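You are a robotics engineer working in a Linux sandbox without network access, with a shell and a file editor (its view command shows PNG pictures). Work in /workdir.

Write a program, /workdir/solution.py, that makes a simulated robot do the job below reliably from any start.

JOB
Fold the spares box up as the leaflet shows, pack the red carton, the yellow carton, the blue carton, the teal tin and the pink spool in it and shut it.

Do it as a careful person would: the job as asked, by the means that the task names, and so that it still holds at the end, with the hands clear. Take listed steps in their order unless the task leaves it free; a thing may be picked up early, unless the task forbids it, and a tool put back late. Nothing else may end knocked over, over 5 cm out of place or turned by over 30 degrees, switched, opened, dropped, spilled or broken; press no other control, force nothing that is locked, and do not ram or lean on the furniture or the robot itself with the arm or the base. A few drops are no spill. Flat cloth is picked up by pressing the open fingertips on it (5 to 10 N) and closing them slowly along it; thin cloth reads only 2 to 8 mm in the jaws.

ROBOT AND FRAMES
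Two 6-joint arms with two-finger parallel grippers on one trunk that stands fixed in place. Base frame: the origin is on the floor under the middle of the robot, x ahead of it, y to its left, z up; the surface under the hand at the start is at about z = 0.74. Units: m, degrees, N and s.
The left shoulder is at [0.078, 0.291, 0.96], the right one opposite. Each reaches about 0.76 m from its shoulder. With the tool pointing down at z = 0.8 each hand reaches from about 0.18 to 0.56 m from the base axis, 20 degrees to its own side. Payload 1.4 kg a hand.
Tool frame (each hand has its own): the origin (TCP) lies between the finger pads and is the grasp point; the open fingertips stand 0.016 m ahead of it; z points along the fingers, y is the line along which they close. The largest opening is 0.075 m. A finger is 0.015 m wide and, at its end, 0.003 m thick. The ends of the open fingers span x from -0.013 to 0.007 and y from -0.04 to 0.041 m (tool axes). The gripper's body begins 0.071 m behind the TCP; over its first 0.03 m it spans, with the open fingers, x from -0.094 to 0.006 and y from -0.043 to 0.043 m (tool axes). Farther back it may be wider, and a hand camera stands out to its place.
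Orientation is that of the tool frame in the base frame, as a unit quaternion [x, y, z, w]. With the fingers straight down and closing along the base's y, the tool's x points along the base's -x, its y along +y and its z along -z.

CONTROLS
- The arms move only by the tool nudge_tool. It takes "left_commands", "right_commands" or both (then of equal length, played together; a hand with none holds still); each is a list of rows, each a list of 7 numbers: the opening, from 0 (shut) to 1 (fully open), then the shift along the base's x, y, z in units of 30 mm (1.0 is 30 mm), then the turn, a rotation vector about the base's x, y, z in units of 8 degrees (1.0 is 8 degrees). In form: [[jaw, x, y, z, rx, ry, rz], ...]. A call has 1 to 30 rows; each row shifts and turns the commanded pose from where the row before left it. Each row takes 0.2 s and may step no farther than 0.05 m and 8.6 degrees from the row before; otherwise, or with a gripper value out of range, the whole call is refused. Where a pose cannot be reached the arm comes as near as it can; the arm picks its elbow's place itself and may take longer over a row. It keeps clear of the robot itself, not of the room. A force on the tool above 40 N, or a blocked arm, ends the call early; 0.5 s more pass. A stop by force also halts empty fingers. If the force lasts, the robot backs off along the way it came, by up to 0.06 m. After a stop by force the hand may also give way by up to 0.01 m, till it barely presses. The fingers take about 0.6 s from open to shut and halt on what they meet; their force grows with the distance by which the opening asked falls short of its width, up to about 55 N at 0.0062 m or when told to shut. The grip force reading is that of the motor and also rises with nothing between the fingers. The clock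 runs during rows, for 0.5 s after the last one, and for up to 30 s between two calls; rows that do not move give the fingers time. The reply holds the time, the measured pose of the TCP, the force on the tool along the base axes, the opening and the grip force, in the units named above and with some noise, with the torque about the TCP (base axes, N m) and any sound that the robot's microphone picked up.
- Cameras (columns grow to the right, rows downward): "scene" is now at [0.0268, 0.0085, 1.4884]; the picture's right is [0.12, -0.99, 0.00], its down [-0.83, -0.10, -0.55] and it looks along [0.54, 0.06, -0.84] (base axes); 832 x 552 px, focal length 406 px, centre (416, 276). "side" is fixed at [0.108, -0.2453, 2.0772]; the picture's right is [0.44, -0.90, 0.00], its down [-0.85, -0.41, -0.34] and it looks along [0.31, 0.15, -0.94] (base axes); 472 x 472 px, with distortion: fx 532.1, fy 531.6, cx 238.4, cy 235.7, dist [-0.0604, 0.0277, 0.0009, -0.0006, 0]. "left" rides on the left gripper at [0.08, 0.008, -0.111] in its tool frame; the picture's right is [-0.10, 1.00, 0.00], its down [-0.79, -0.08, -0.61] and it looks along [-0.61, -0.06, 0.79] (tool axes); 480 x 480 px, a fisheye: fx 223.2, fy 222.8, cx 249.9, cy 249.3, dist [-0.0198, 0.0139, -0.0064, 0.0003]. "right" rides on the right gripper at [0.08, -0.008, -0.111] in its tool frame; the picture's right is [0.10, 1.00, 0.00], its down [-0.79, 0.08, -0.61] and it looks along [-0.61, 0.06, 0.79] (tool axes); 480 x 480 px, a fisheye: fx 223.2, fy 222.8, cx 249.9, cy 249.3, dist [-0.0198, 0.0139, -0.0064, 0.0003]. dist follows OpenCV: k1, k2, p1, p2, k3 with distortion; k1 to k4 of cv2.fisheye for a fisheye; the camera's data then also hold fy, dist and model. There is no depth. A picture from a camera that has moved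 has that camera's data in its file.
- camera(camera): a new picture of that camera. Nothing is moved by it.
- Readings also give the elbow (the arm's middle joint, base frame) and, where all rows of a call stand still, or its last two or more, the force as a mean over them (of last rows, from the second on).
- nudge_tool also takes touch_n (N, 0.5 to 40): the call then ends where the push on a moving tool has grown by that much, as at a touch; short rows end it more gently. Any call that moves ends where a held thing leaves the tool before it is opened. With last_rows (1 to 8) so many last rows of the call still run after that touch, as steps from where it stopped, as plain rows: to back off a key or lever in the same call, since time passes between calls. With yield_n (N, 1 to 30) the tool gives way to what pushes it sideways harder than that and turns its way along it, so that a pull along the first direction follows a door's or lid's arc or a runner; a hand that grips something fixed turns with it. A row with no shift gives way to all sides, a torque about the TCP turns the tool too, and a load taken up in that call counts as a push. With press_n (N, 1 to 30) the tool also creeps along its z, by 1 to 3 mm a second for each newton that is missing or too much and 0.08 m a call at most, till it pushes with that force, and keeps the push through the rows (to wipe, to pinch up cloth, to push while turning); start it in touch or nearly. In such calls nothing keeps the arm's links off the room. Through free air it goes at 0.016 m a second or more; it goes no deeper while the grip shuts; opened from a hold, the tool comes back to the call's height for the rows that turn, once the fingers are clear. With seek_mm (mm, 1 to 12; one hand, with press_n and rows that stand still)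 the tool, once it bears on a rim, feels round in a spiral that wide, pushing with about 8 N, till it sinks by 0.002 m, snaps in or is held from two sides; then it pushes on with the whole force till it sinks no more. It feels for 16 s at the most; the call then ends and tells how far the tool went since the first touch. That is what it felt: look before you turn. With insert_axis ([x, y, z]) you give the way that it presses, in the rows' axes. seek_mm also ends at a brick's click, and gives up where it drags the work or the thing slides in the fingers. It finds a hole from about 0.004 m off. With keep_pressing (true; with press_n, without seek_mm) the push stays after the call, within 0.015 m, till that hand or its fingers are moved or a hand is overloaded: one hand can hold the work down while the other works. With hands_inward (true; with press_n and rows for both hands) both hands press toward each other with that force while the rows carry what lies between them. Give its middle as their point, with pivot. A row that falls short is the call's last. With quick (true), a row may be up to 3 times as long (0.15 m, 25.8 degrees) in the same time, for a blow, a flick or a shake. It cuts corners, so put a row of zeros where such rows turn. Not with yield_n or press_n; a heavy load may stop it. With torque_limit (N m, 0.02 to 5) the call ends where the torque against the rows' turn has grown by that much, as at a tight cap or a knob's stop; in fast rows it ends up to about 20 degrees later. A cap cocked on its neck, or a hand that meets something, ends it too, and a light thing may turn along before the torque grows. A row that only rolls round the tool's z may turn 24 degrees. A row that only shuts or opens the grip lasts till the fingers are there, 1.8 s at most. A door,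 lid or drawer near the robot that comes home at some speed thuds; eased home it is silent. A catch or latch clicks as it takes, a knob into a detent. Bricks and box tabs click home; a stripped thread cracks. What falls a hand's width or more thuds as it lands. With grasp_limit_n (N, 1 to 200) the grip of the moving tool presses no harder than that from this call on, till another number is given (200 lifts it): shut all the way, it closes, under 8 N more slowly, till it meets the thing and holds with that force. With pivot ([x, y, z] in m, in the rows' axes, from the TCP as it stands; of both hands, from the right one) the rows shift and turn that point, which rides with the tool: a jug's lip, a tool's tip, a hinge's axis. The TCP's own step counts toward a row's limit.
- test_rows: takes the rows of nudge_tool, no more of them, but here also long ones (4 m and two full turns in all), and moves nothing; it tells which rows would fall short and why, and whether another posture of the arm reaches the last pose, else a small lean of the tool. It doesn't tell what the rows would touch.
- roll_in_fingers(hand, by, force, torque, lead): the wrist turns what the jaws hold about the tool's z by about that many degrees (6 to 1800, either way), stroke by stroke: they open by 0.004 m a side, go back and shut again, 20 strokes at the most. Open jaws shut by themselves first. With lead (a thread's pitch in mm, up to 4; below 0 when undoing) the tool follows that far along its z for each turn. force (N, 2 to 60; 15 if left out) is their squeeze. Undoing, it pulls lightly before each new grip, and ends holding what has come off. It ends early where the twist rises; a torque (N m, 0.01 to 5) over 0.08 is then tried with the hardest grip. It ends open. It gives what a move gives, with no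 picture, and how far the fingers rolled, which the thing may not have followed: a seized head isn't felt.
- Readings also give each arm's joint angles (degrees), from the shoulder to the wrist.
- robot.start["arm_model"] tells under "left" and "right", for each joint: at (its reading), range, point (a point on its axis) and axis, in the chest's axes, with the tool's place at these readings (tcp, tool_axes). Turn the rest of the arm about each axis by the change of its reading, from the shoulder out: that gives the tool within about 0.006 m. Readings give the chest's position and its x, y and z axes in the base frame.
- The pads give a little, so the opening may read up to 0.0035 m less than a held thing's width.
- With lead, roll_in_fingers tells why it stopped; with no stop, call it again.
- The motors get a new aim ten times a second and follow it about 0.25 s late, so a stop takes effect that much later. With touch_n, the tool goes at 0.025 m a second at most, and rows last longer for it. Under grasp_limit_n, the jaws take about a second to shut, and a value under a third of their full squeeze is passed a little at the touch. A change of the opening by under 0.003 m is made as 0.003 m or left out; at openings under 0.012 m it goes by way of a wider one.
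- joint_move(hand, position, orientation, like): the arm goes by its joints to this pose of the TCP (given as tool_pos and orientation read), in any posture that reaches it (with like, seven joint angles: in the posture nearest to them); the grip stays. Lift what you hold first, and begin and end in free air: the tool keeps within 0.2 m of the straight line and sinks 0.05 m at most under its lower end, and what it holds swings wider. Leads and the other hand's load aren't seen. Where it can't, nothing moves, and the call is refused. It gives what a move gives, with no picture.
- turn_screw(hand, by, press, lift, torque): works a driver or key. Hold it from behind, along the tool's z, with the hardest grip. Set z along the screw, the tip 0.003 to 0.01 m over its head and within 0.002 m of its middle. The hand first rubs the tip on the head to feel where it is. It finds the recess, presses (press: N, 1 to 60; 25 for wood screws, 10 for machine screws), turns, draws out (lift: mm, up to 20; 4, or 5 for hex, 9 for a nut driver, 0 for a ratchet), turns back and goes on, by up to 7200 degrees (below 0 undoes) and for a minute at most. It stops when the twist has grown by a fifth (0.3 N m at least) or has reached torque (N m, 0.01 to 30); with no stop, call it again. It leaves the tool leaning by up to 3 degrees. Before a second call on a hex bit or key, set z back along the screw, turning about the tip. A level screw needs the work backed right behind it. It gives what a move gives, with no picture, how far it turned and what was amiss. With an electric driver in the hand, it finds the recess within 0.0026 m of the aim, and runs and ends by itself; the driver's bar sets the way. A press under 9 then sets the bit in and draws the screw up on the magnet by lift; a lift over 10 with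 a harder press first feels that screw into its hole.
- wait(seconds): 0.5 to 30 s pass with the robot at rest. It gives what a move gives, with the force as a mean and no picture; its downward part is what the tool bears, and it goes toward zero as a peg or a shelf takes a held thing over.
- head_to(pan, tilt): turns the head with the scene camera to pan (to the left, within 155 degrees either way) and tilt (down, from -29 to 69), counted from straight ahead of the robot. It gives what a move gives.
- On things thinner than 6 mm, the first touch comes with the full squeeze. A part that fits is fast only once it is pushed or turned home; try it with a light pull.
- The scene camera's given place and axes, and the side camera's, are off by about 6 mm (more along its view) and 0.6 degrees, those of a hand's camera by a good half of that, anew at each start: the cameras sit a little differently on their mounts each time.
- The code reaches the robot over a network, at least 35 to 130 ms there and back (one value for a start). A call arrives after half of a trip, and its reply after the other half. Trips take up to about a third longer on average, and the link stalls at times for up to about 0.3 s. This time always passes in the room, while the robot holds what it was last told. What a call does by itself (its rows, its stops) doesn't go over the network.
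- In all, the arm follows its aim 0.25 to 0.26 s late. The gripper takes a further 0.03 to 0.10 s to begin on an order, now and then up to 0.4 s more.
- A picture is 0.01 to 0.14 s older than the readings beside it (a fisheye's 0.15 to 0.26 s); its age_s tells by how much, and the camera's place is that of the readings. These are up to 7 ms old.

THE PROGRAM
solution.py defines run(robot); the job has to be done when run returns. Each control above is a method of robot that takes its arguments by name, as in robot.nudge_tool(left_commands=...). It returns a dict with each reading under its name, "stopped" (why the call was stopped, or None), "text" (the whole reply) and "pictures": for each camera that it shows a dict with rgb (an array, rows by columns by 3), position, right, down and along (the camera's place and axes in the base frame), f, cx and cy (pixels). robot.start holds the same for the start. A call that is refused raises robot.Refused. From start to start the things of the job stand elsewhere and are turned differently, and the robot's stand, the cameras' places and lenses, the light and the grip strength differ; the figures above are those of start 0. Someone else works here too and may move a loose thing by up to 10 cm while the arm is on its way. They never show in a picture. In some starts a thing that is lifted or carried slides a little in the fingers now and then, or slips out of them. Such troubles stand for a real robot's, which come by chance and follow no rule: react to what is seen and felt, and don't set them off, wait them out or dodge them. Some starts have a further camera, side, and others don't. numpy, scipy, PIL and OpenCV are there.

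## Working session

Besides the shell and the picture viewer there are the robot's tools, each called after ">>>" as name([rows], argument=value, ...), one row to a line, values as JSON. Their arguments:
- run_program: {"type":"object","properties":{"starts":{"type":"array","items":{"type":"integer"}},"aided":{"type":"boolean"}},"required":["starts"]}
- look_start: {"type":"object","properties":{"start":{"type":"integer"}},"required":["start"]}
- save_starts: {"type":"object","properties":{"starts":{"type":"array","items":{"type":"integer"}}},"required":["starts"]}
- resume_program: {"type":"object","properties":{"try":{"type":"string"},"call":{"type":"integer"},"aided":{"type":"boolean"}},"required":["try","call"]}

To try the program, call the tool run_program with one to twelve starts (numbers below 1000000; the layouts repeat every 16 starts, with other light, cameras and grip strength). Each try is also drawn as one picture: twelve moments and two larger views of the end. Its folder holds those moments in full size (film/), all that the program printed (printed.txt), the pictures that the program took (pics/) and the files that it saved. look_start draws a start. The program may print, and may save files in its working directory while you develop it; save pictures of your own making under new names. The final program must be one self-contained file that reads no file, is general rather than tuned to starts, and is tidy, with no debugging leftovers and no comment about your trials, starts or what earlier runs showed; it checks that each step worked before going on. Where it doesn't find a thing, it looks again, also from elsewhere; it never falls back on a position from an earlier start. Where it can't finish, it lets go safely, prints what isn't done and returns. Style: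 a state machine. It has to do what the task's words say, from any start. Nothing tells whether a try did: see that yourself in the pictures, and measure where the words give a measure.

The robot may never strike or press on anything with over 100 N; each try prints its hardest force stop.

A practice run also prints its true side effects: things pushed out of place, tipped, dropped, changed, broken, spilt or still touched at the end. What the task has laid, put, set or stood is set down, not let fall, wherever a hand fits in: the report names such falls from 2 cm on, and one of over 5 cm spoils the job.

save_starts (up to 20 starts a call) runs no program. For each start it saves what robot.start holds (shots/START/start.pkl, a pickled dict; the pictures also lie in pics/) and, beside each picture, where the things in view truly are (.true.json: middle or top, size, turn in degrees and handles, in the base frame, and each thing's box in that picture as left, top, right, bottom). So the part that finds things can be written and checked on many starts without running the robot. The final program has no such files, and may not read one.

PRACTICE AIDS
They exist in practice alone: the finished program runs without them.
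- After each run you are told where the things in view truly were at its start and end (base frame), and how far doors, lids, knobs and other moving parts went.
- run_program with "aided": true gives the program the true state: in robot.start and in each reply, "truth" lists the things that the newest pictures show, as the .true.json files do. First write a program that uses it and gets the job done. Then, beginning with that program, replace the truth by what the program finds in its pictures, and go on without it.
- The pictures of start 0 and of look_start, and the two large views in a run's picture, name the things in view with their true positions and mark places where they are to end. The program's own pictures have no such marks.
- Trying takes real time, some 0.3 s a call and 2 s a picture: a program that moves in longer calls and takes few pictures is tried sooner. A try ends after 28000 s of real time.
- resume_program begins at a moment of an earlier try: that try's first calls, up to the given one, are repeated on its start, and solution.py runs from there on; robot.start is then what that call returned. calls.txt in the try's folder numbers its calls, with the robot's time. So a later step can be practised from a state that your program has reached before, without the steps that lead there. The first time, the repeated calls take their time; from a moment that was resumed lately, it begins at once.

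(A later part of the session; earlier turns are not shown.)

>>> run_program(starts=[88,89,90,91,92,93,94,95,96,97,98,99], aided=false)

```text
start 88: the program ran to its end; ended at 1612 s after 685 calls; force stops 0; side effects: none; picture: runs/114_start88/film.png
truly, at the start (base frame, m): spares box middle [0.494, -0.167, 0.741], turned 166.0 degrees; red carton middle [0.358, 0.141, 0.751], turned -77.0 degrees; spares box inside top [0.494, -0.169, 0.743], turned 166.0 degrees; yellow carton middle [0.459, 0.153, 0.751], turned -86.0 degrees; blue carton middle [0.556, 0.129, 0.751], turned -61.0 degrees; teal tin middle [0.435, 0.221, 0.751], turned -83.0 degrees; pink spool middle [0.554, 0.216, 0.748], turned -97.0 degrees; spares box right side middle [0.372, -0.137, 0.741], turned to 0.0 degrees (shut 90.0, open 0.0); spares box right front ear middle [0.4, -0.023, 0.741], turned to -0.0 degrees (shut 90.0, open 0.0); spares box right back ear middle [0.345, -0.25, 0.741], turned to 0.0 degrees (shut 90.0, open 0.0); spares box inner wall middle [0.535, -0.001, 0.741], turned to 0.0 degrees (shut 90.0, open 0.0); spares box wall top middle [0.529, -0.027, 0.741], turned to -0.0 degrees (shut 90.0, open 0.0); spares box front wall middle [0.522, -0.054, 0.741], turned to -0.0 degrees (shut 90.0, open 0.0); spares box back wall middle [0.467, -0.28, 0.741], turned to -0.0 degrees (shut 90.0, open 0.0); spares box right lid wing middle [0.327, -0.364, 0.741], turned to 0.0 degrees (shut 90.0, open 0.0); spares box lid middle [0.441, -0.388, 0.741], turned to 0.0 degrees (shut 90.0, open 0.0)
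truly, at the end (base frame, m): spares box middle [0.44, -0.101, 0.741], turned 167.0 degrees; red carton middle [0.449, -0.066, 0.754], turned -102.0 degrees; spares box inside top [0.44, -0.102, 0.743], turned 167.0 degrees; yellow carton middle [0.393, -0.053, 0.754], turned -103.0 degrees; blue carton middle [0.508, -0.086, 0.754], turned -102.0 degrees; teal tin middle [0.39, -0.13, 0.754], turned -145.0 degrees; pink spool middle [0.466, -0.148, 0.751], turned -146.0 degrees
truly, parts that move: spares box right side turns from 90 (shut) to 0 (open) degrees: 0 at the start, 0 to 161.5 on the way, 89.6 at the end; spares box right front ear turns from 90 (shut) to 0 (open) degrees: -0 at the start, -78.9 to 157.3 on the way, 89.6 at the end; spares box right back ear turns from 90 (shut) to 0 (open) degrees: 0 at the start, -78.9 to 161.6 on the way, 89.6 at the end; spares box inner wall turns from 90 (shut) to 0 (open) degrees: 0 at the start, 0 to 100.9 on the way, 90.7 at the end; spares box wall top turns from 90 (shut) to 0 (open) degrees: -0 at the start, -0.3 to 97.8 on the way, 88.5 at the end; spares box front wall turns from 90 (shut) to 0 (open) degrees: -0 at the start, -1.1 to 90.6 on the way, 89.4 at the end; spares box back wall turns from 90 (shut) to 0 (open) degrees: -0 at the start, -0.9 to 90.5 on the way, 89.8 at the end; spares box right lid wing turns from 90 (shut) to 0 (open) degrees: 0 at the start, 0 to 158.2 on the way, 90.9 at the end
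The box is folded, packed and shut.

start 89: the program ran to its end; ended at 1750 s after 753 calls; force stops 1, the hardest at 41 N; side effects: none; picture: runs/114_start89/film.png
truly, at the start (base frame, m): spares box middle [0.452, -0.171, 0.741], turned 169.0 degrees; red carton middle [0.33, 0.105, 0.751], turned -77.0 degrees; spares box inside top [0.452, -0.173, 0.743], turned 169.0 degrees; yellow carton middle [0.48, 0.12, 0.751], turned -77.0 degrees; blue carton middle [0.57, 0.095, 0.751], turned -86.0 degrees; teal tin middle [0.419, 0.198, 0.751], turned -60.0 degrees; pink spool middle [0.508, 0.221, 0.748], turned -94.0 degrees; spares box right side middle [0.328, -0.147, 0.741], turned to 0.0 degrees (shut 90.0, open 0.0); spares box right front ear middle [0.35, -0.032, 0.741], turned to -0.0 degrees (shut 90.0, open 0.0); spares box right back ear middle [0.307, -0.261, 0.741], turned to 0.0 degrees (shut 90.0, open 0.0); spares box front wall middle [0.474, -0.057, 0.741], turned to -0.0 degrees (shut 90.0, open 0.0); spares box wall top middle [0.479, -0.029, 0.741], turned to -0.0 degrees (shut 90.0, open 0.0); spares box inner wall middle [0.484, -0.002, 0.741], turned to 0.0 degrees (shut 90.0, open 0.0); spares box back wall middle [0.43, -0.285, 0.741], turned to -0.0 degrees (shut 90.0, open 0.0); spares box right lid wing middle [0.295, -0.376, 0.741], turned to 0.0 degrees (shut 90.0, open 0.0); spares box left side middle [0.576, -0.195, 0.741], turned to 0.0 degrees (shut 90.0, open 0.0)
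truly, at the end (base frame, m): spares box middle [0.419, -0.095, 0.741], turned 168.0 degrees; red carton middle [0.427, -0.062, 0.754], turned -101.0 degrees; spares box inside top [0.419, -0.097, 0.743], turned 168.0 degrees; yellow carton middle [0.37, -0.052, 0.754], turned -102.0 degrees; blue carton middle [0.487, -0.078, 0.754], turned -101.0 degrees; teal tin middle [0.371, -0.125, 0.754], turned -125.0 degrees; pink spool middle [0.447, -0.141, 0.751], turned -150.0 degrees
truly, parts that move: spares box right side turns from 90 (shut) to 0 (open) degrees: 0 at the start, 0 to 161.7 on the way, 90.2 at the end; spares box right front ear turns from 90 (shut) to 0 (open) degrees: -0 at the start, -78.9 to 157 on the way, 89.6 at the end; spares box right back ear turns from 90 (shut) to 0 (open) degrees: 0 at the start, -78.9 to 160.6 on the way, 89.6 at the end; spares box front wall turns from 90 (shut) to 0 (open) degrees: -0 at the start, -1.7 to 90.5 on the way, 89.4 at the end; spares box wall top turns from 90 (shut) to 0 (open) degrees: -0 at the start, -0.3 to 98.2 on the way, 86.5 at the end; spares box inner wall turns from 90 (shut) to 0 (open) degrees: 0 at the start, 0 to 111 on the way, 92.7 at the end; spares box back wall turns from 90 (shut) to 0 (open) degrees: -0 at the start, -0.3 to 90.5 on the way, 89.6 at the end; spares box right lid wing turns from 90 (shut) to 0 (open) degrees: 0 at the start, -0.2 to 156.6 on the way, 90.4 at the end
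Trouble while raising the sides: stopped in row 20 (right hand): the force on the tool passed its limit at 41 N (the readings are from after the stop); the commanded pose is now the measured one
The box is folded, packed and shut.

start 90: the program ran to its end; ended at 1679 s after 732 calls; force stops 0; side effects: none; picture: runs/114_start90/film.png
truly, at the start (base frame, m): spares box middle [0.389, -0.111, 0.741], turned 166.0 degrees; red carton middle [0.27, 0.18, 0.751], turned -78.0 degrees; spares box inside top [0.389, -0.113, 0.743], turned 166.0 degrees; yellow carton middle [0.358, 0.161, 0.751], turned -92.0 degrees; blue carton middle [0.455, 0.184, 0.751], turned -76.0 degrees; teal tin middle [0.292, 0.279, 0.751], turned -118.0 degrees; pink spool middle [0.375, 0.255, 0.748], turned -81.0 degrees; spares box right side middle [0.267, -0.08, 0.741], turned to 0.0 degrees (shut 90.0, open 0.0); spares box right front ear middle [0.296, 0.034, 0.741], turned to -0.0 degrees (shut 90.0, open 0.0); spares box right back ear middle [0.239, -0.193, 0.741], turned to 0.0 degrees (shut 90.0, open 0.0); spares box front wall middle [0.418, 0.001, 0.741], turned to -0.0 degrees (shut 90.0, open 0.0); spares box wall top middle [0.425, 0.028, 0.741], turned to -0.0 degrees (shut 90.0, open 0.0); spares box inner wall middle [0.431, 0.055, 0.741], turned to 0.0 degrees (shut 90.0, open 0.0); spares box back wall middle [0.361, -0.224, 0.741], turned to -0.0 degrees (shut 90.0, open 0.0); spares box left side middle [0.511, -0.142, 0.741], turned to 0.0 degrees (shut 90.0, open 0.0); spares box right lid wing middle [0.22, -0.306, 0.741], turned to 0.0 degrees (shut 90.0, open 0.0)
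truly, at the end (base frame, m): spares box middle [0.334, -0.043, 0.741], turned 167.0 degrees; red carton middle [0.344, -0.009, 0.754], turned -103.0 degrees; spares box inside top [0.333, -0.045, 0.743], turned 167.0 degrees; yellow carton middle [0.285, 0.002, 0.754], turned 76.0 degrees; blue carton middle [0.401, -0.026, 0.754], turned -103.0 degrees; teal tin middle [0.282, -0.071, 0.754], turned -157.0 degrees; pink spool middle [0.36, -0.093, 0.751], turned -157.0 degrees; spares box right front ear middle [0.283, 0.06, 0.766], turned to 89.6 degrees (shut 90.0, open 0.0); spares box wall top middle [0.354, 0.043, 0.791], turned to 86.9 degrees (shut 90.0, open 0.0); spares box front wall middle [0.355, 0.047, 0.766], turned to 89.4 degrees (shut 90.0, open 0.0); spares box inner wall middle [0.353, 0.04, 0.767], turned to 92.2 degrees (shut 90.0, open 0.0)
truly, parts that move: spares box right side turns from 90 (shut) to 0 (open) degrees: 0 at the start, 0 to 147.8 on the way, 89.9 at the end; spares box right front ear turns from 90 (shut) to 0 (open) degrees: -0 at the start, -39.2 to 154.7 on the way, 89.6 at the end; spares box right back ear turns from 90 (shut) to 0 (open) degrees: 0 at the start, -41.1 to 159.2 on the way, 89.6 at the end; spares box front wall turns from 90 (shut) to 0 (open) degrees: -0 at the start, -1.5 to 91.3 on the way, 89.4 at the end; spares box wall top turns from 90 (shut) to 0 (open) degrees: -0 at the start, -0.5 to 96.9 on the way, 86.9 at the end; spares box inner wall turns from 90 (shut) to 0 (open) degrees: 0 at the start, 0 to 108.9 on the way, 92.2 at the end; spares box back wall turns from 90 (shut) to 0 (open) degrees: -0 at the start, -1.1 to 90.5 on the way, 89.7 at the end; spares box left side turns from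 90 (shut) to 0 (open) degrees: 0 at the start, 0 to 157.2 on the way, 89.2 at the end
Trouble while packing the spares: the red carton isn't where it was seen
Trouble while packing the spares: the box doesn't look as it should
The box is folded, packed and shut.

start 91: the program ran to its end; ended at 1665 s after 690 calls; force stops 0; side effects: none; picture: runs/114_start91/film.png
truly, at the start (base frame, m): spares box middle [0.439, -0.161, 0.741], turned -179.0 degrees; red carton middle [0.283, 0.11, 0.751], turned -91.0 degrees; spares box inside top [0.439, -0.163, 0.743], turned -179.0 degrees; yellow carton middle [0.372, 0.09, 0.751], turned -105.0 degrees; blue carton middle [0.527, 0.086, 0.751], turned -97.0 degrees; teal tin middle [0.365, 0.164, 0.751], turned -97.0 degrees; pink spool middle [0.477, 0.172, 0.748], turned -100.0 degrees; spares box right side middle [0.313, -0.163, 0.741], turned to 0.0 degrees (shut 90.0, open 0.0); spares box right front ear middle [0.311, -0.046, 0.741], turned to -0.0 degrees (shut 90.0, open 0.0); spares box right back ear middle [0.316, -0.279, 0.741], turned to 0.0 degrees (shut 90.0, open 0.0); spares box inner wall middle [0.436, 0.011, 0.741], turned to 0.0 degrees (shut 90.0, open 0.0); spares box wall top middle [0.437, -0.017, 0.741], turned to -0.0 degrees (shut 90.0, open 0.0); spares box front wall middle [0.437, -0.045, 0.741], turned to -0.0 degrees (shut 90.0, open 0.0); spares box back wall middle [0.442, -0.277, 0.741], turned to -0.0 degrees (shut 90.0, open 0.0); spares box right lid wing middle [0.328, -0.393, 0.741], turned to 0.0 degrees (shut 90.0, open 0.0); spares box left side middle [0.566, -0.159, 0.741], turned to 0.0 degrees (shut 90.0, open 0.0)
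truly, at the end (base frame, m): spares box middle [0.335, -0.105, 0.741], turned -173.0 degrees; red carton middle [0.333, -0.07, 0.754], turned -82.0 degrees; spares box inside top [0.336, -0.107, 0.743], turned -173.0 degrees; yellow carton middle [0.275, -0.081, 0.754], turned 97.0 degrees; blue carton middle [0.393, -0.067, 0.754], turned 97.0 degrees; teal tin middle [0.3, -0.151, 0.754], turned -137.0 degrees; pink spool middle [0.377, -0.141, 0.751], turned -134.0 degrees; spares box right back ear middle [0.273, -0.202, 0.766], turned to 89.5 degrees (shut 90.0, open 0.0); spares box back wall middle [0.347, -0.197, 0.766], turned to 88.1 degrees (shut 90.0, open 0.0)
truly, parts that move: spares box right side turns from 90 (shut) to 0 (open) degrees: 0 at the start, 0 to 161.5 on the way, 90 at the end; spares box right front ear turns from 90 (shut) to 0 (open) degrees: -0 at the start, -78.9 to 157.8 on the way, 89.6 at the end; spares box right back ear turns from 90 (shut) to 0 (open) degrees: 0 at the start, -78.9 to 160 on the way, 89.5 at the end; spares box inner wall turns from 90 (shut) to 0 (open) degrees: 0 at the start, 0 to 111.2 on the way, 92.5 at the end; spares box wall top turns from 90 (shut) to 0 (open) degrees: -0 at the start, -0.1 to 98.3 on the way, 86.7 at the end; spares box front wall turns from 90 (shut) to 0 (open) degrees: -0 at the start, -0.6 to 90.5 on the way, 89.4 at the end; spares box back wall turns from 90 (shut) to 0 (open) degrees: -0 at the start, -0.8 to 90.5 on the way, 88.1 at the end; spares box right lid wing turns from 90 (shut) to 0 (open) degrees: 0 at the start, -0.2 to 158.1 on the way, 90.9 at the end
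The box is folded, packed and shut.

start 92: the program ran to its end; ended at 1921 s after 798 calls; force stops 1, the hardest at 40 N; side effects: none; picture: runs/114_start92/film.png
truly, at the start (base frame, m): spares box middle [0.499, -0.279, 0.741], turned 164.0 degrees; red carton middle [0.364, -0.008, 0.751], turned -109.0 degrees; spares box inside top [0.499, -0.28, 0.743], turned 164.0 degrees; yellow carton middle [0.509, 0.046, 0.751], turned -110.0 degrees; blue carton middle [0.609, -0.011, 0.751], turned -81.0 degrees; teal tin middle [0.421, 0.096, 0.751], turned -119.0 degrees; pink spool middle [0.546, 0.124, 0.748], turned -99.0 degrees; spares box right side middle [0.378, -0.245, 0.741], turned to 0.0 degrees (shut 90.0, open 0.0); spares box right front ear middle [0.409, -0.131, 0.741], turned to -0.0 degrees (shut 90.0, open 0.0); spares box right back ear middle [0.347, -0.356, 0.741], turned to 0.0 degrees (shut 90.0, open 0.0); spares box front wall middle [0.53, -0.167, 0.741], turned to -0.0 degrees (shut 90.0, open 0.0); spares box wall top middle [0.538, -0.14, 0.741], turned to -0.0 degrees (shut 90.0, open 0.0); spares box inner wall middle [0.545, -0.113, 0.741], turned to 0.0 degrees (shut 90.0, open 0.0); spares box back wall middle [0.468, -0.391, 0.741], turned to -0.0 degrees (shut 90.0, open 0.0); spares box right lid wing middle [0.325, -0.469, 0.741], turned to 0.0 degrees (shut 90.0, open 0.0); spares box left side middle [0.621, -0.313, 0.741], turned to 0.0 degrees (shut 90.0, open 0.0)
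truly, at the end (base frame, m): spares box middle [0.337, -0.195, 0.741], turned 178.0 degrees; red carton middle [0.338, -0.16, 0.754], turned -91.0 degrees; spares box inside top [0.337, -0.197, 0.743], turned 178.0 degrees; yellow carton middle [0.279, -0.158, 0.754], turned -92.0 degrees; blue carton middle [0.398, -0.159, 0.754], turned -92.0 degrees; teal tin middle [0.294, -0.234, 0.754], turned -144.0 degrees; pink spool middle [0.372, -0.237, 0.751], turned -156.0 degrees; spares box right back ear middle [0.259, -0.281, 0.766], turned to 89.5 degrees (shut 90.0, open 0.0); spares box back wall middle [0.333, -0.287, 0.766], turned to 89.0 degrees (shut 90.0, open 0.0); spares box left back ear middle [0.407, -0.286, 0.766], turned to 89.5 degrees (shut 90.0, open 0.0); spares box right lid wing middle [0.24, -0.195, 0.768], turned to 90.0 degrees (shut 90.0, open 0.0); spares box lid middle [0.336, -0.201, 0.787], turned to 93.2 degrees (shut 90.0, open 0.0); spares box right side middle [0.235, -0.191, 0.766], turned to 89.5 degrees (shut 90.0, open 0.0)
truly, parts that move: spares box right side turns from 90 (shut) to 0 (open) degrees: 0 at the start, 0 to 161 on the way, 89.5 at the end; spares box right front ear turns from 90 (shut) to 0 (open) degrees: -0 at the start, -78.5 to 156.6 on the way, 89.6 at the end; spares box right back ear turns from 90 (shut) to 0 (open) degrees: 0 at the start, -78.4 to 162.4 on the way, 89.5 at the end; spares box front wall turns from 90 (shut) to 0 (open) degrees: -0 at the start, -1.2 to 90.7 on the way, 89.4 at the end; spares box wall top turns from 90 (shut) to 0 (open) degrees: -0 at the start, -0.4 to 98.4 on the way, 87.4 at the end; spares box inner wall turns from 90 (shut) to 0 (open) degrees: 0 at the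 start, 0 to 109.8 on the way, 91.7 at the end; spares box back wall turns from 90 (shut) to 0 (open) degrees: -0 at the start, -0.8 to 90.6 on the way, 89 at the end; spares box right lid wing turns from 90 (shut) to 0 (open) degrees: 0 at the start, 0 to 158.4 on the way, 90 at the end
Trouble while raising the sides: the left hand can't reach its place
The box is folded, packed and shut.

start 93: the program ran to its end; ended at 1590 s after 677 calls; force stops 0; side effects: none; picture: runs/114_start93/film.png
truly, at the start (base frame, m): spares box middle [0.452, -0.198, 0.741], turned 168.0 degrees; red carton middle [0.317, 0.13, 0.751], turned -77.0 degrees; spares box inside top [0.451, -0.2, 0.743], turned 168.0 degrees; yellow carton middle [0.456, 0.123, 0.751], turned -89.0 degrees; blue carton middle [0.563, 0.09, 0.751], turned -109.0 degrees; teal tin middle [0.412, 0.198, 0.751], turned -73.0 degrees; pink spool middle [0.49, 0.212, 0.748], turned -100.0 degrees; spares box right front ear middle [0.353, -0.057, 0.741], turned to -0.0 degrees (shut 90.0, open 0.0); spares box right side middle [0.328, -0.172, 0.741], turned to 0.0 degrees (shut 90.0, open 0.0); spares box front wall middle [0.476, -0.084, 0.741], turned to -0.0 degrees (shut 90.0, open 0.0); spares box wall top middle [0.482, -0.057, 0.741], turned to -0.0 degrees (shut 90.0, open 0.0); spares box right back ear middle [0.305, -0.285, 0.741], turned to 0.0 degrees (shut 90.0, open 0.0); spares box inner wall middle [0.487, -0.03, 0.741], turned to 0.0 degrees (shut 90.0, open 0.0); spares box back wall middle [0.428, -0.312, 0.741], turned to -0.0 degrees (shut 90.0, open 0.0); spares box left front ear middle [0.599, -0.109, 0.741], turned to -0.0 degrees (shut 90.0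, open 0.0); spares box left side middle [0.575, -0.224, 0.741], turned to 0.0 degrees (shut 90.0, open 0.0)
truly, at the end (base frame, m): spares box middle [0.434, -0.112, 0.741], turned 165.0 degrees; red carton middle [0.444, -0.078, 0.754], turned -106.0 degrees; spares box inside top [0.433, -0.114, 0.743], turned 165.0 degrees; yellow carton middle [0.387, -0.066, 0.754], turned -104.0 degrees; blue carton middle [0.5, -0.098, 0.754], turned -106.0 degrees; teal tin middle [0.385, -0.142, 0.754], turned -130.0 degrees; pink spool middle [0.459, -0.161, 0.751], turned -147.0 degrees
truly, parts that move: spares box right front ear turns from 90 (shut) to 0 (open) degrees: -0 at the start, -78.9 to 156.9 on the way, 89.6 at the end; spares box right side turns from 90 (shut) to 0 (open) degrees: 0 at the start, 0 to 161.4 on the way, 89.5 at the end; spares box front wall turns from 90 (shut) to 0 (open) degrees: -0 at the start, -1.1 to 90.7 on the way, 89.4 at the end; spares box wall top turns from 90 (shut) to 0 (open) degrees: -0 at the start, -0.2 to 98.3 on the way, 86.6 at the end; spares box right back ear turns from 90 (shut) to 0 (open) degrees: 0 at the start, -78.9 to 161.5 on the way, 89.6 at the end; spares box inner wall turns from 90 (shut) to 0 (open) degrees: 0 at the start, 0 to 110 on the way, 92.5 at the end; spares box back wall turns from 90 (shut) to 0 (open) degrees: -0 at the start, -0.5 to 90.5 on the way, 89.5 at the end; spares box left front ear turns from 90 (shut) to 0 (open) degrees: -0 at the start, -43.7 to 156.4 on the way, 89.6 at the end
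The box is folded, packed and shut.

start 94: the program ran to its end; ended at 1775 s after 740 calls; force stops 0; side effects: none; picture: runs/114_start94/film.png
truly, at the start (base frame, m): spares box middle [0.348, -0.234, 0.741], turned 179.0 degrees; red carton middle [0.229, 0.063, 0.751], turned -99.0 degrees; spares box inside top [0.348, -0.235, 0.743], turned 179.0 degrees; yellow carton middle [0.339, 0.069, 0.751], turned -97.0 degrees; blue carton middle [0.427, 0.086, 0.751], turned -105.0 degrees; teal tin middle [0.272, 0.161, 0.751], turned -117.0 degrees; pink spool middle [0.36, 0.175, 0.748], turned -87.0 degrees; spares box right front ear middle [0.225, -0.113, 0.741], turned to -0.0 degrees (shut 90.0, open 0.0); spares box front wall middle [0.351, -0.117, 0.741], turned to -0.0 degrees (shut 90.0, open 0.0); spares box wall top middle [0.352, -0.09, 0.741], turned to -0.0 degrees (shut 90.0, open 0.0); spares box inner wall middle [0.353, -0.062, 0.741], turned to 0.0 degrees (shut 90.0, open 0.0); spares box right side middle [0.222, -0.23, 0.741], turned to 0.0 degrees (shut 90.0, open 0.0); spares box left front ear middle [0.477, -0.119, 0.741], turned to -0.0 degrees (shut 90.0, open 0.0); spares box right back ear middle [0.219, -0.346, 0.741], turned to 0.0 degrees (shut 90.0, open 0.0); spares box left side middle [0.474, -0.237, 0.741], turned to 0.0 degrees (shut 90.0, open 0.0); spares box back wall middle [0.345, -0.35, 0.741], turned to -0.0 degrees (shut 90.0, open 0.0)
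truly, at the end (base frame, m): spares box middle [0.421, -0.104, 0.741], turned 166.0 degrees; red carton middle [0.429, -0.07, 0.754], turned -104.0 degrees; yellow carton middle [0.371, -0.056, 0.754], turned -104.0 degrees; blue carton middle [0.487, -0.09, 0.754], turned -103.0 degrees; teal tin middle [0.368, -0.132, 0.754], turned -119.0 degrees; pink spool middle [0.444, -0.153, 0.751], turned -132.0 degrees; spares box right back ear middle [0.328, -0.171, 0.766], turned to 89.4 degrees (shut 90.0, open 0.0)
truly, parts that move: spares box right front ear turns from 90 (shut) to 0 (open) degrees: -0 at the start, -67.8 to 152.4 on the way, 89.6 at the end; spares box front wall turns from 90 (shut) to 0 (open) degrees: -0 at the start, -2.3 to 90.6 on the way, 89.4 at the end; spares box wall top turns from 90 (shut) to 0 (open) degrees: -0 at the start, -0.1 to 97 on the way, 85.8 at the end; spares box inner wall turns from 90 (shut) to 0 (open) degrees: 0 at the start, 0 to 110.4 on the way, 93.3 at the end; spares box right side turns from 90 (shut) to 0 (open) degrees: 0 at the start, 0 to 160.1 on the way, 89.8 at the end; spares box left front ear turns from 90 (shut) to 0 (open) degrees: -0 at the start, -77.3 to 157.3 on the way, 89.6 at the end; spares box right back ear turns from 90 (shut) to 0 (open) degrees: 0 at the start, -75.8 to 160.9 on the way, 89.4 at the end; spares box left side turns from 90 (shut) to 0 (open) degrees: 0 at the start, 0 to 160.8 on the way, 90 at the end
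The box is folded, packed and shut.

start 95: the program ran to its end; ended at 1753 s after 735 calls; force stops 0; side effects: none; picture: runs/114_start95/film.png
truly, at the start (base frame, m): spares box middle [0.413, -0.247, 0.741], turned 170.0 degrees; red carton middle [0.326, 0.074, 0.751], turned -84.0 degrees; spares box inside top [0.413, -0.249, 0.743], turned 170.0 degrees; yellow carton middle [0.417, 0.09, 0.751], turned -68.0 degrees; blue carton middle [0.488, 0.055, 0.751], turned -92.0 degrees; teal tin middle [0.322, 0.175, 0.751], turned -80.0 degrees; pink spool middle [0.418, 0.175, 0.748], turned -83.0 degrees; spares box right side middle [0.289, -0.224, 0.741], turned to 0.0 degrees (shut 90.0, open 0.0); spares box right front ear middle [0.31, -0.109, 0.741], turned to -0.0 degrees (shut 90.0, open 0.0); spares box front wall middle [0.434, -0.133, 0.741], turned to -0.0 degrees (shut 90.0, open 0.0); spares box wall top middle [0.439, -0.105, 0.741], turned to -0.0 degrees (shut 90.0, open 0.0); spares box right back ear middle [0.268, -0.338, 0.741], turned to 0.0 degrees (shut 90.0, open 0.0); spares box inner wall middle [0.444, -0.078, 0.741], turned to 0.0 degrees (shut 90.0, open 0.0); spares box back wall middle [0.392, -0.361, 0.741], turned to -0.0 degrees (shut 90.0, open 0.0); spares box left side middle [0.537, -0.27, 0.741], turned to 0.0 degrees (shut 90.0, open 0.0); spares box left front ear middle [0.558, -0.154, 0.741], turned to -0.0 degrees (shut 90.0, open 0.0)
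truly, at the end (base frame, m): spares box middle [0.37, -0.1, 0.741], turned -171.0 degrees; red carton middle [0.37, -0.071, 0.754], turned -82.0 degrees; spares box inside top [0.37, -0.102, 0.743], turned -171.0 degrees; yellow carton middle [0.31, -0.077, 0.754], turned -82.0 degrees; blue carton middle [0.425, -0.057, 0.754], turned -81.0 degrees; teal tin middle [0.335, -0.148, 0.754], turned -106.0 degrees; pink spool middle [0.41, -0.135, 0.751], turned -112.0 degrees; spares box right back ear middle [0.31, -0.199, 0.766], turned to 89.5 degrees (shut 90.0, open 0.0)
truly, parts that move: spares box right side turns from 90 (shut) to 0 (open) degrees: 0 at the start, 0 to 161.6 on the way, 89.6 at the end; spares box right front ear turns from 90 (shut) to 0 (open) degrees: -0 at the start, -78.9 to 155.9 on the way, 89.6 at the end; spares box front wall turns from 90 (shut) to 0 (open) degrees: -0 at the start, -1.9 to 90.5 on the way, 89.4 at the end; spares box wall top turns from 90 (shut) to 0 (open) degrees: -0 at the start, -0.2 to 98.1 on the way, 87.2 at the end; spares box right back ear turns from 90 (shut) to 0 (open) degrees: 0 at the start, -78.9 to 160.3 on the way, 89.5 at the end; spares box inner wall turns from 90 (shut) to 0 (open) degrees: 0 at the start, -0.1 to 111.7 on the way, 92 at the end; spares box back wall turns from 90 (shut) to 0 (open) degrees: -0 at the start, -0.6 to 90.5 on the way, 87.6 at the end; spares box left side turns from 90 (shut) to 0 (open) degrees: 0 at the start, 0 to 159.1 on the way, 89.8 at the end
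The box is folded, packed and shut.

start 96: the program ran to its end; ended at 1750 s after 741 calls; force stops 0; side effects: none; picture: runs/114_start96/film.png
truly, at the start (base frame, m): spares box middle [0.514, -0.141, 0.741], turned 178.0 degrees; red carton middle [0.42, 0.109, 0.751], turned -93.0 degrees; spares box inside top [0.514, -0.143, 0.743], turned 178.0 degrees; yellow carton middle [0.506, 0.129, 0.751], turned -91.0 degrees; blue carton middle [0.632, 0.176, 0.751], turned -105.0 degrees; teal tin middle [0.469, 0.219, 0.751], turned -87.0 degrees; pink spool middle [0.538, 0.212, 0.748], turned -97.0 degrees; spares box right side middle [0.388, -0.136, 0.741], turned to 0.0 degrees (shut 90.0, open 0.0); spares box right front ear middle [0.393, -0.019, 0.741], turned to -0.0 degrees (shut 90.0, open 0.0); spares box right back ear middle [0.384, -0.252, 0.741], turned to 0.0 degrees (shut 90.0, open 0.0); spares box front wall middle [0.519, -0.025, 0.741], turned to -0.0 degrees (shut 90.0, open 0.0); spares box wall top middle [0.52, 0.003, 0.741], turned to -0.0 degrees (shut 90.0, open 0.0); spares box inner wall middle [0.521, 0.03, 0.741], turned to 0.0 degrees (shut 90.0, open 0.0); spares box back wall middle [0.51, -0.257, 0.741], turned to -0.0 degrees (shut 90.0, open 0.0); spares box right lid wing middle [0.39, -0.367, 0.741], turned to 0.0 degrees (shut 90.0, open 0.0); spares box left side middle [0.64, -0.146, 0.741], turned to 0.0 degrees (shut 90.0, open 0.0)
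truly, at the end (base frame, m): spares box middle [0.441, -0.099, 0.741], turned 165.0 degrees; red carton middle [0.45, -0.067, 0.754], turned -104.0 degrees; yellow carton middle [0.393, -0.051, 0.754], turned -104.0 degrees; blue carton middle [0.506, -0.085, 0.754], turned -104.0 degrees; teal tin middle [0.391, -0.127, 0.754], turned -154.0 degrees; pink spool middle [0.465, -0.147, 0.751], turned -149.0 degrees
truly, parts that move: spares box right side turns from 90 (shut) to 0 (open) degrees: 0 at the start, 0 to 159.1 on the way, 89.5 at the end; spares box right front ear turns from 90 (shut) to 0 (open) degrees: -0 at the start, -70.2 to 155.1 on the way, 89.6 at the end; spares box right back ear turns from 90 (shut) to 0 (open) degrees: 0 at the start, -70.1 to 160.7 on the way, 89.4 at the end; spares box front wall turns from 90 (shut) to 0 (open) degrees: -0 at the start, -2.6 to 90.6 on the way, 89.4 at the end; spares box wall top turns from 90 (shut) to 0 (open) degrees: -0 at the start, -0.6 to 98 on the way, 87.6 at the end; spares box inner wall turns from 90 (shut) to 0 (open) degrees: 0 at the start, 0 to 110.2 on the way, 91.6 at the end; spares box back wall turns from 90 (shut) to 0 (open) degrees: -0 at the start, -0.7 to 90.5 on the way, 87.4 at the end; spares box right lid wing turns from 90 (shut) to 0 (open) degrees: 0 at the start, -0.6 to 157.2 on the way, 90.6 at the end
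The box is folded, packed and shut.

start 97: the program ran to its end; ended at 1633 s after 713 calls; force stops 0; side effects: none; picture: runs/114_start97/film.png
truly, at the start (base frame, m): spares box middle [0.468, -0.151, 0.741], turned -179.0 degrees; red carton middle [0.32, 0.16, 0.751], turned -66.0 degrees; spares box inside top [0.468, -0.153, 0.743], turned -179.0 degrees; yellow carton middle [0.444, 0.179, 0.751], turned -77.0 degrees; blue carton middle [0.558, 0.137, 0.751], turned -65.0 degrees; teal tin middle [0.356, 0.261, 0.751], turned -65.0 degrees; pink spool middle [0.491, 0.278, 0.748], turned -62.0 degrees; spares box right front ear middle [0.339, -0.036, 0.741], turned to -0.0 degrees (shut 90.0, open 0.0); spares box right side middle [0.341, -0.154, 0.741], turned to 0.0 degrees (shut 90.0, open 0.0); spares box front wall middle [0.465, -0.035, 0.741], turned to -0.0 degrees (shut 90.0, open 0.0); spares box wall top middle [0.465, -0.007, 0.741], turned to -0.0 degrees (shut 90.0, open 0.0); spares box inner wall middle [0.464, 0.021, 0.741], turned to 0.0 degrees (shut 90.0, open 0.0); spares box right back ear middle [0.344, -0.269, 0.741], turned to 0.0 degrees (shut 90.0, open 0.0); spares box back wall middle [0.47, -0.267, 0.741], turned to -0.0 degrees (shut 90.0, open 0.0); spares box left front ear middle [0.591, -0.031, 0.741], turned to -0.0 degrees (shut 90.0, open 0.0); spares box left side middle [0.594, -0.148, 0.741], turned to 0.0 degrees (shut 90.0, open 0.0)
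truly, at the end (base frame, m): spares box middle [0.391, -0.065, 0.741], turned 177.0 degrees; red carton middle [0.396, -0.033, 0.754], turned -93.0 degrees; spares box inside top [0.391, -0.067, 0.743], turned 177.0 degrees; yellow carton middle [0.335, -0.029, 0.754], turned -94.0 degrees; blue carton middle [0.455, -0.036, 0.754], turned -93.0 degrees; teal tin middle [0.347, -0.105, 0.754], turned -130.0 degrees; pink spool middle [0.426, -0.11, 0.751], turned -116.0 degrees
truly, parts that move: spares box right front ear turns from 90 (shut) to 0 (open) degrees: -0 at the start, -78.9 to 156 on the way, 89.6 at the end; spares box right side turns from 90 (shut) to 0 (open) degrees: 0 at the start, 0 to 161.7 on the way, 89.4 at the end; spares box front wall turns from 90 (shut) to 0 (open) degrees: -0 at the start, -2.2 to 90.7 on the way, 89.4 at the end; spares box wall top turns from 90 (shut) to 0 (open) degrees: -0 at the start, -0 to 97.3 on the way, 87 at the end; spares box inner wall turns from 90 (shut) to 0 (open) degrees: 0 at the start, 0 to 110.1 on the way, 92.2 at the end; spares box right back ear turns from 90 (shut) to 0 (open) degrees: 0 at the start, -78.9 to 160 on the way, 89.6 at the end; spares box back wall turns from 90 (shut) to 0 (open) degrees: -0 at the start, -0.5 to 90.5 on the way, 89.9 at the end; spares box left front ear turns from 90 (shut) to 0 (open) degrees: -0 at the start, -55.3 to 156.2 on the way, 89.6 at the end
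The box is folded, packed and shut.

start 98: the program ran to its end; ended at 1629 s after 689 calls; force stops 0; side effects: none; picture: runs/114_start98/film.png
truly, at the start (base frame, m): spares box middle [0.495, -0.096, 0.741], turned -175.0 degrees; red carton middle [0.392, 0.191, 0.751], turned -72.0 degrees; spares box inside top [0.495, -0.098, 0.743], turned -175.0 degrees; yellow carton middle [0.468, 0.182, 0.751], turned -104.0 degrees; blue carton middle [0.556, 0.165, 0.751], turned -125.0 degrees; teal tin middle [0.44, 0.273, 0.751], turned -89.0 degrees; pink spool middle [0.574, 0.274, 0.748], turned -110.0 degrees; spares box right side middle [0.369, -0.107, 0.741], turned to 0.0 degrees (shut 90.0, open 0.0); spares box right front ear middle [0.359, 0.01, 0.741], turned to -0.0 degrees (shut 90.0, open 0.0); spares box inner wall middle [0.48, 0.075, 0.741], turned to 0.0 degrees (shut 90.0, open 0.0); spares box right back ear middle [0.379, -0.222, 0.741], turned to 0.0 degrees (shut 90.0, open 0.0); spares box wall top middle [0.482, 0.048, 0.741], turned to -0.0 degrees (shut 90.0, open 0.0); spares box front wall middle [0.485, 0.02, 0.741], turned to -0.0 degrees (shut 90.0, open 0.0); spares box back wall middle [0.505, -0.212, 0.741], turned to -0.0 degrees (shut 90.0, open 0.0); spares box right lid wing middle [0.399, -0.335, 0.741], turned to 0.0 degrees (shut 90.0, open 0.0); spares box left front ear middle [0.61, 0.032, 0.741], turned to -0.0 degrees (shut 90.0, open 0.0)
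truly, at the end (base frame, m): spares box middle [0.381, -0.058, 0.741], turned -172.0 degrees; red carton middle [0.379, -0.023, 0.754], turned -83.0 degrees; spares box inside top [0.381, -0.059, 0.743], turned -172.0 degrees; yellow carton middle [0.318, -0.034, 0.754], turned 98.0 degrees; blue carton middle [0.437, -0.013, 0.754], turned 98.0 degrees; teal tin middle [0.345, -0.104, 0.754], turned -147.0 degrees; pink spool middle [0.424, -0.095, 0.751], turned -159.0 degrees
truly, parts that move: spares box right side turns from 90 (shut) to 0 (open) degrees: 0 at the start, 0 to 161.4 on the way, 89.4 at the end; spares box right front ear turns from 90 (shut) to 0 (open) degrees: -0 at the start, -78.9 to 158.3 on the way, 89.6 at the end; spares box inner wall turns from 90 (shut) to 0 (open) degrees: 0 at the start, 0 to 109.5 on the way, 92.7 at the end; spares box right back ear turns from 90 (shut) to 0 (open) degrees: 0 at the start, -76.2 to 161.6 on the way, 89.6 at the end; spares box wall top turns from 90 (shut) to 0 (open) degrees: -0 at the start, -0.2 to 98.4 on the way, 86.5 at the end; spares box front wall turns from 90 (shut) to 0 (open) degrees: -0 at the start, -1.3 to 90.7 on the way, 89.4 at the end; spares box back wall turns from 90 (shut) to 0 (open) degrees: -0 at the start, -1.4 to 90.5 on the way, 89.7 at the end; spares box right lid wing turns from 90 (shut) to 0 (open) degrees: 0 at the start, -0.6 to 158.1 on the way, 90.7 at the end
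Trouble while rolling the inner wall over: a hand fell short of its way
The box is folded, packed and shut.

start 99: the program ran to its end; ended at 1671 s after 706 calls; force stops 0; side effects: none; picture: runs/114_start99/film.png
truly, at the start (base frame, m): spares box middle [0.398, -0.148, 0.741], turned 167.0 degrees; red carton middle [0.271, 0.108, 0.751], turned -90.0 degrees; spares box inside top [0.398, -0.149, 0.743], turned 167.0 degrees; yellow carton middle [0.364, 0.141, 0.751], turned -80.0 degrees; blue carton middle [0.513, 0.09, 0.751], turned -108.0 degrees; teal tin middle [0.359, 0.225, 0.751], turned -117.0 degrees; pink spool middle [0.44, 0.189, 0.748], turned -122.0 degrees; spares box right side middle [0.275, -0.118, 0.741], turned to 0.0 degrees (shut 90.0, open 0.0); spares box right back ear middle [0.249, -0.231, 0.741], turned to 0.0 degrees (shut 90.0, open 0.0); spares box right front ear middle [0.303, -0.004, 0.741], turned to -0.0 degrees (shut 90.0, open 0.0); spares box back wall middle [0.371, -0.261, 0.741], turned to -0.0 degrees (shut 90.0, open 0.0); spares box front wall middle [0.425, -0.034, 0.741], turned to -0.0 degrees (shut 90.0, open 0.0); spares box wall top middle [0.432, -0.007, 0.741], turned to -0.0 degrees (shut 90.0, open 0.0); spares box inner wall middle [0.438, 0.019, 0.741], turned to 0.0 degrees (shut 90.0, open 0.0); spares box left side middle [0.521, -0.177, 0.741], turned to 0.0 degrees (shut 90.0, open 0.0); spares box right lid wing middle [0.231, -0.345, 0.741], turned to 0.0 degrees (shut 90.0, open 0.0)
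truly, at the end (base frame, m): spares box middle [0.375, -0.069, 0.741], turned -171.0 degrees; red carton middle [0.376, -0.037, 0.754], turned -83.0 degrees; yellow carton middle [0.313, -0.044, 0.754], turned -80.0 degrees; blue carton middle [0.43, -0.028, 0.754], turned -81.0 degrees; teal tin middle [0.339, -0.117, 0.754], turned -163.0 degrees; pink spool middle [0.418, -0.104, 0.751], turned -155.0 degrees
truly, parts that move: spares box right side turns from 90 (shut) to 0 (open) degrees: 0 at the start, 0 to 161.2 on the way, 89.5 at the end; spares box right back ear turns from 90 (shut) to 0 (open) degrees: 0 at the start, -78.9 to 161.8 on the way, 89.5 at the end; spares box right front ear turns from 90 (shut) to 0 (open) degrees: -0 at the start, -78.9 to 158 on the way, 89.6 at the end; spares box back wall turns from 90 (shut) to 0 (open) degrees: -0 at the start, -1.6 to 90.5 on the way, 88.9 at the end; spares box front wall turns from 90 (shut) to 0 (open) degrees: -0 at the start, -1.2 to 90.5 on the way, 89.4 at the end; spares box wall top turns from 90 (shut) to 0 (open) degrees: -0 at the start, -0.3 to 98.3 on the way, 87.8 at the end; spares box inner wall turns from 90 (shut) to 0 (open) degrees: 0 at the start, 0 to 110.7 on the way, 91.3 at the end; spares box left side turns from 90 (shut) to 0 (open) degrees: 0 at the start, 0 to 160.6 on the way, 89.8 at the end
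The box is folded, packed and shut.
```

```bash
cd /workdir; cmp solution.py final_113.py && echo same; wc -l solution.py; cat dev/ends.py; python3 dev/ends.py 114; ls -la /tmp/a.png
```

```text
same
2479 solution.py
# ends.py RUN : last scene picture of each try
import sys,glob,cv2,numpy as np,os
ims=[]
for d in sorted(glob.glob('/workdir/runs/%03d_*'%int(sys.argv[1])),key=lambda d:int(d.split('start')[1])):
    f=sorted(glob.glob(d+'/pics/*_scene.png'),key=lambda f:int(os.path.basename(f).split('_')[0]))[-1]
    i=cv2.resize(cv2.imread(f)[110:470,160:640],(400,300)); cv2.putText(i,d.split('start')[1],(5,22),0,0.7,(0,0,255),2); ims.append(i)
ims+=[ims[0]*0]*(-len(ims)%4)
cv2.imwrite('/tmp/a.png',np.vstack([np.hstack(ims[i:i+4]) for i in range(0,len(ims),4)]))
-rw-r--r-- 1 agent agent 2017345 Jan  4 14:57 /tmp/a.png
```

View /tmp/a.png

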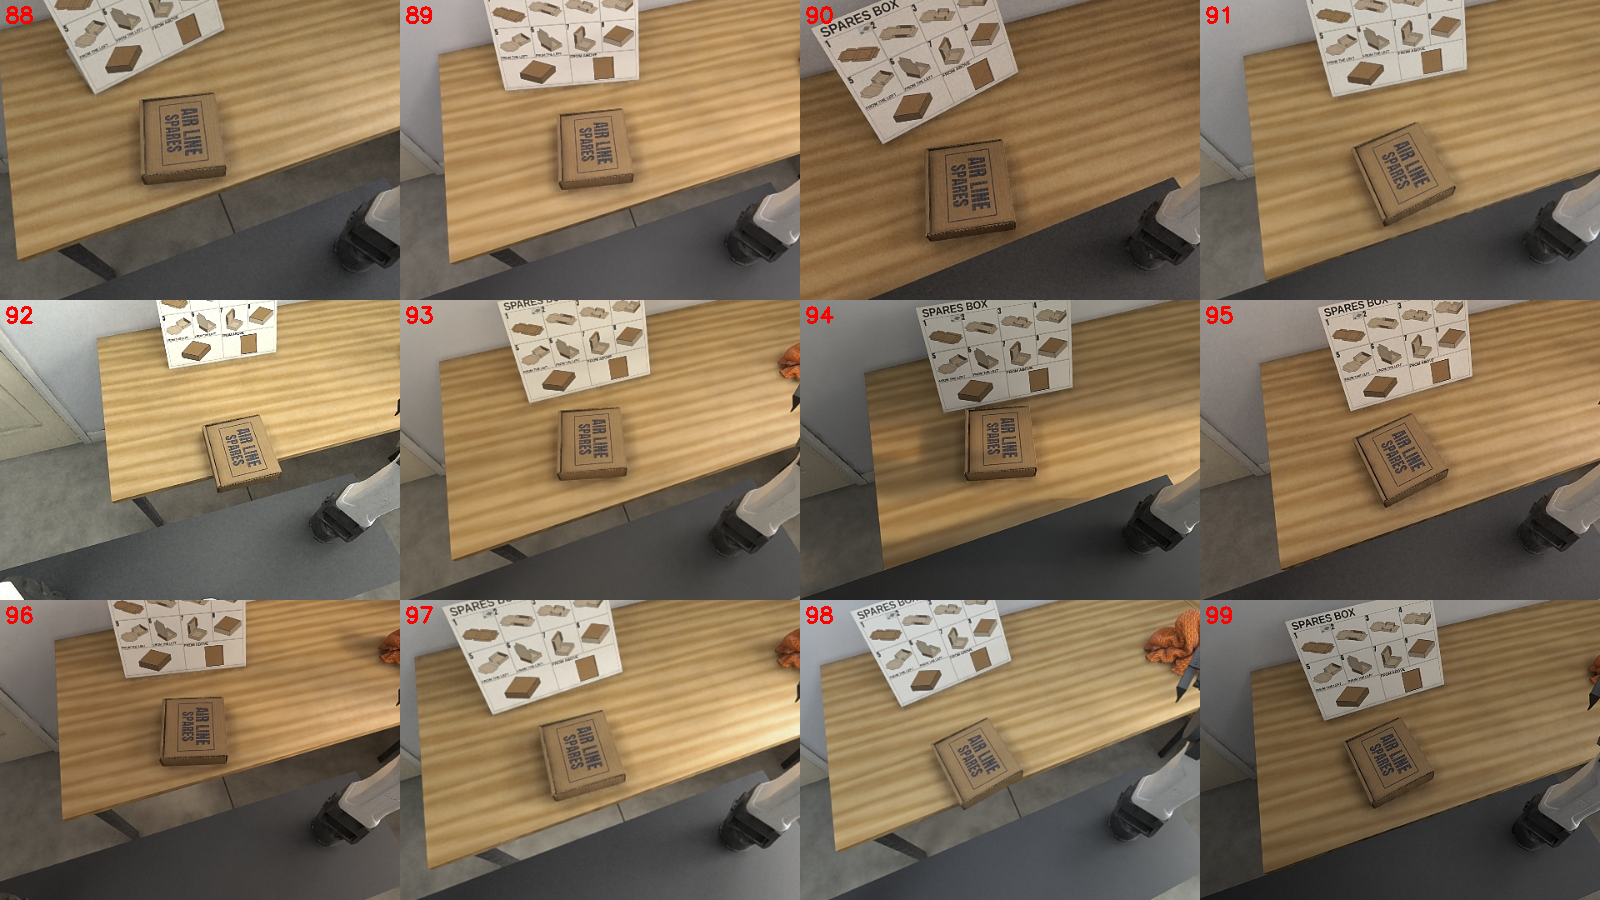

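```bash
cd /workdir; for d in $(ls -d runs/114_* | sort -t t -k3 -n); do echo "== $d"; ls $d | tr '\n' ' '; echo; tail -n 12 $d/printed.txt; done
```

```text
== runs/114_start88
calls.txt film film.png pics printed.txt solution.py 
The box is folded, packed and shut.
== runs/114_start89
calls.txt film film.png pics printed.txt solution.py 
Trouble while raising the sides: stopped in row 20 (right hand): the force on the tool passed its limit at 41 N (the readings are from after the stop); the commanded pose is now the measured one
The box is folded, packed and shut.
== runs/114_start90
calls.txt film film.png pics printed.txt solution.py 
Trouble while packing the spares: the red carton isn't where it was seen
Trouble while packing the spares: the box doesn't look as it should
The box is folded, packed and shut.
== runs/114_start91
calls.txt film film.png pics printed.txt solution.py 
The box is folded, packed and shut.
== runs/114_start92
calls.txt film film.png pics printed.txt solution.py 
Trouble while raising the sides: the left hand can't reach its place
The box is folded, packed and shut.
== runs/114_start93
calls.txt film film.png pics printed.txt solution.py 
The box is folded, packed and shut.
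== runs/114_start94
calls.txt film film.png pics printed.txt solution.py 
The box is folded, packed and shut.
== runs/114_start95
calls.txt film film.png pics printed.txt solution.py 
The box is folded, packed and shut.
== runs/114_start96
calls.txt film film.png pics printed.txt solution.py 
The box is folded, packed and shut.
== runs/114_start97
calls.txt film film.png pics printed.txt solution.py 
The box is folded, packed and shut.
== runs/114_start98
calls.txt film film.png pics printed.txt solution.py 
Trouble while rolling the inner wall over: a hand fell short of its way
The box is folded, packed and shut.
== runs/114_start99
calls.txt film film.png pics printed.txt solution.py 
The box is folded, packed and shut.
```

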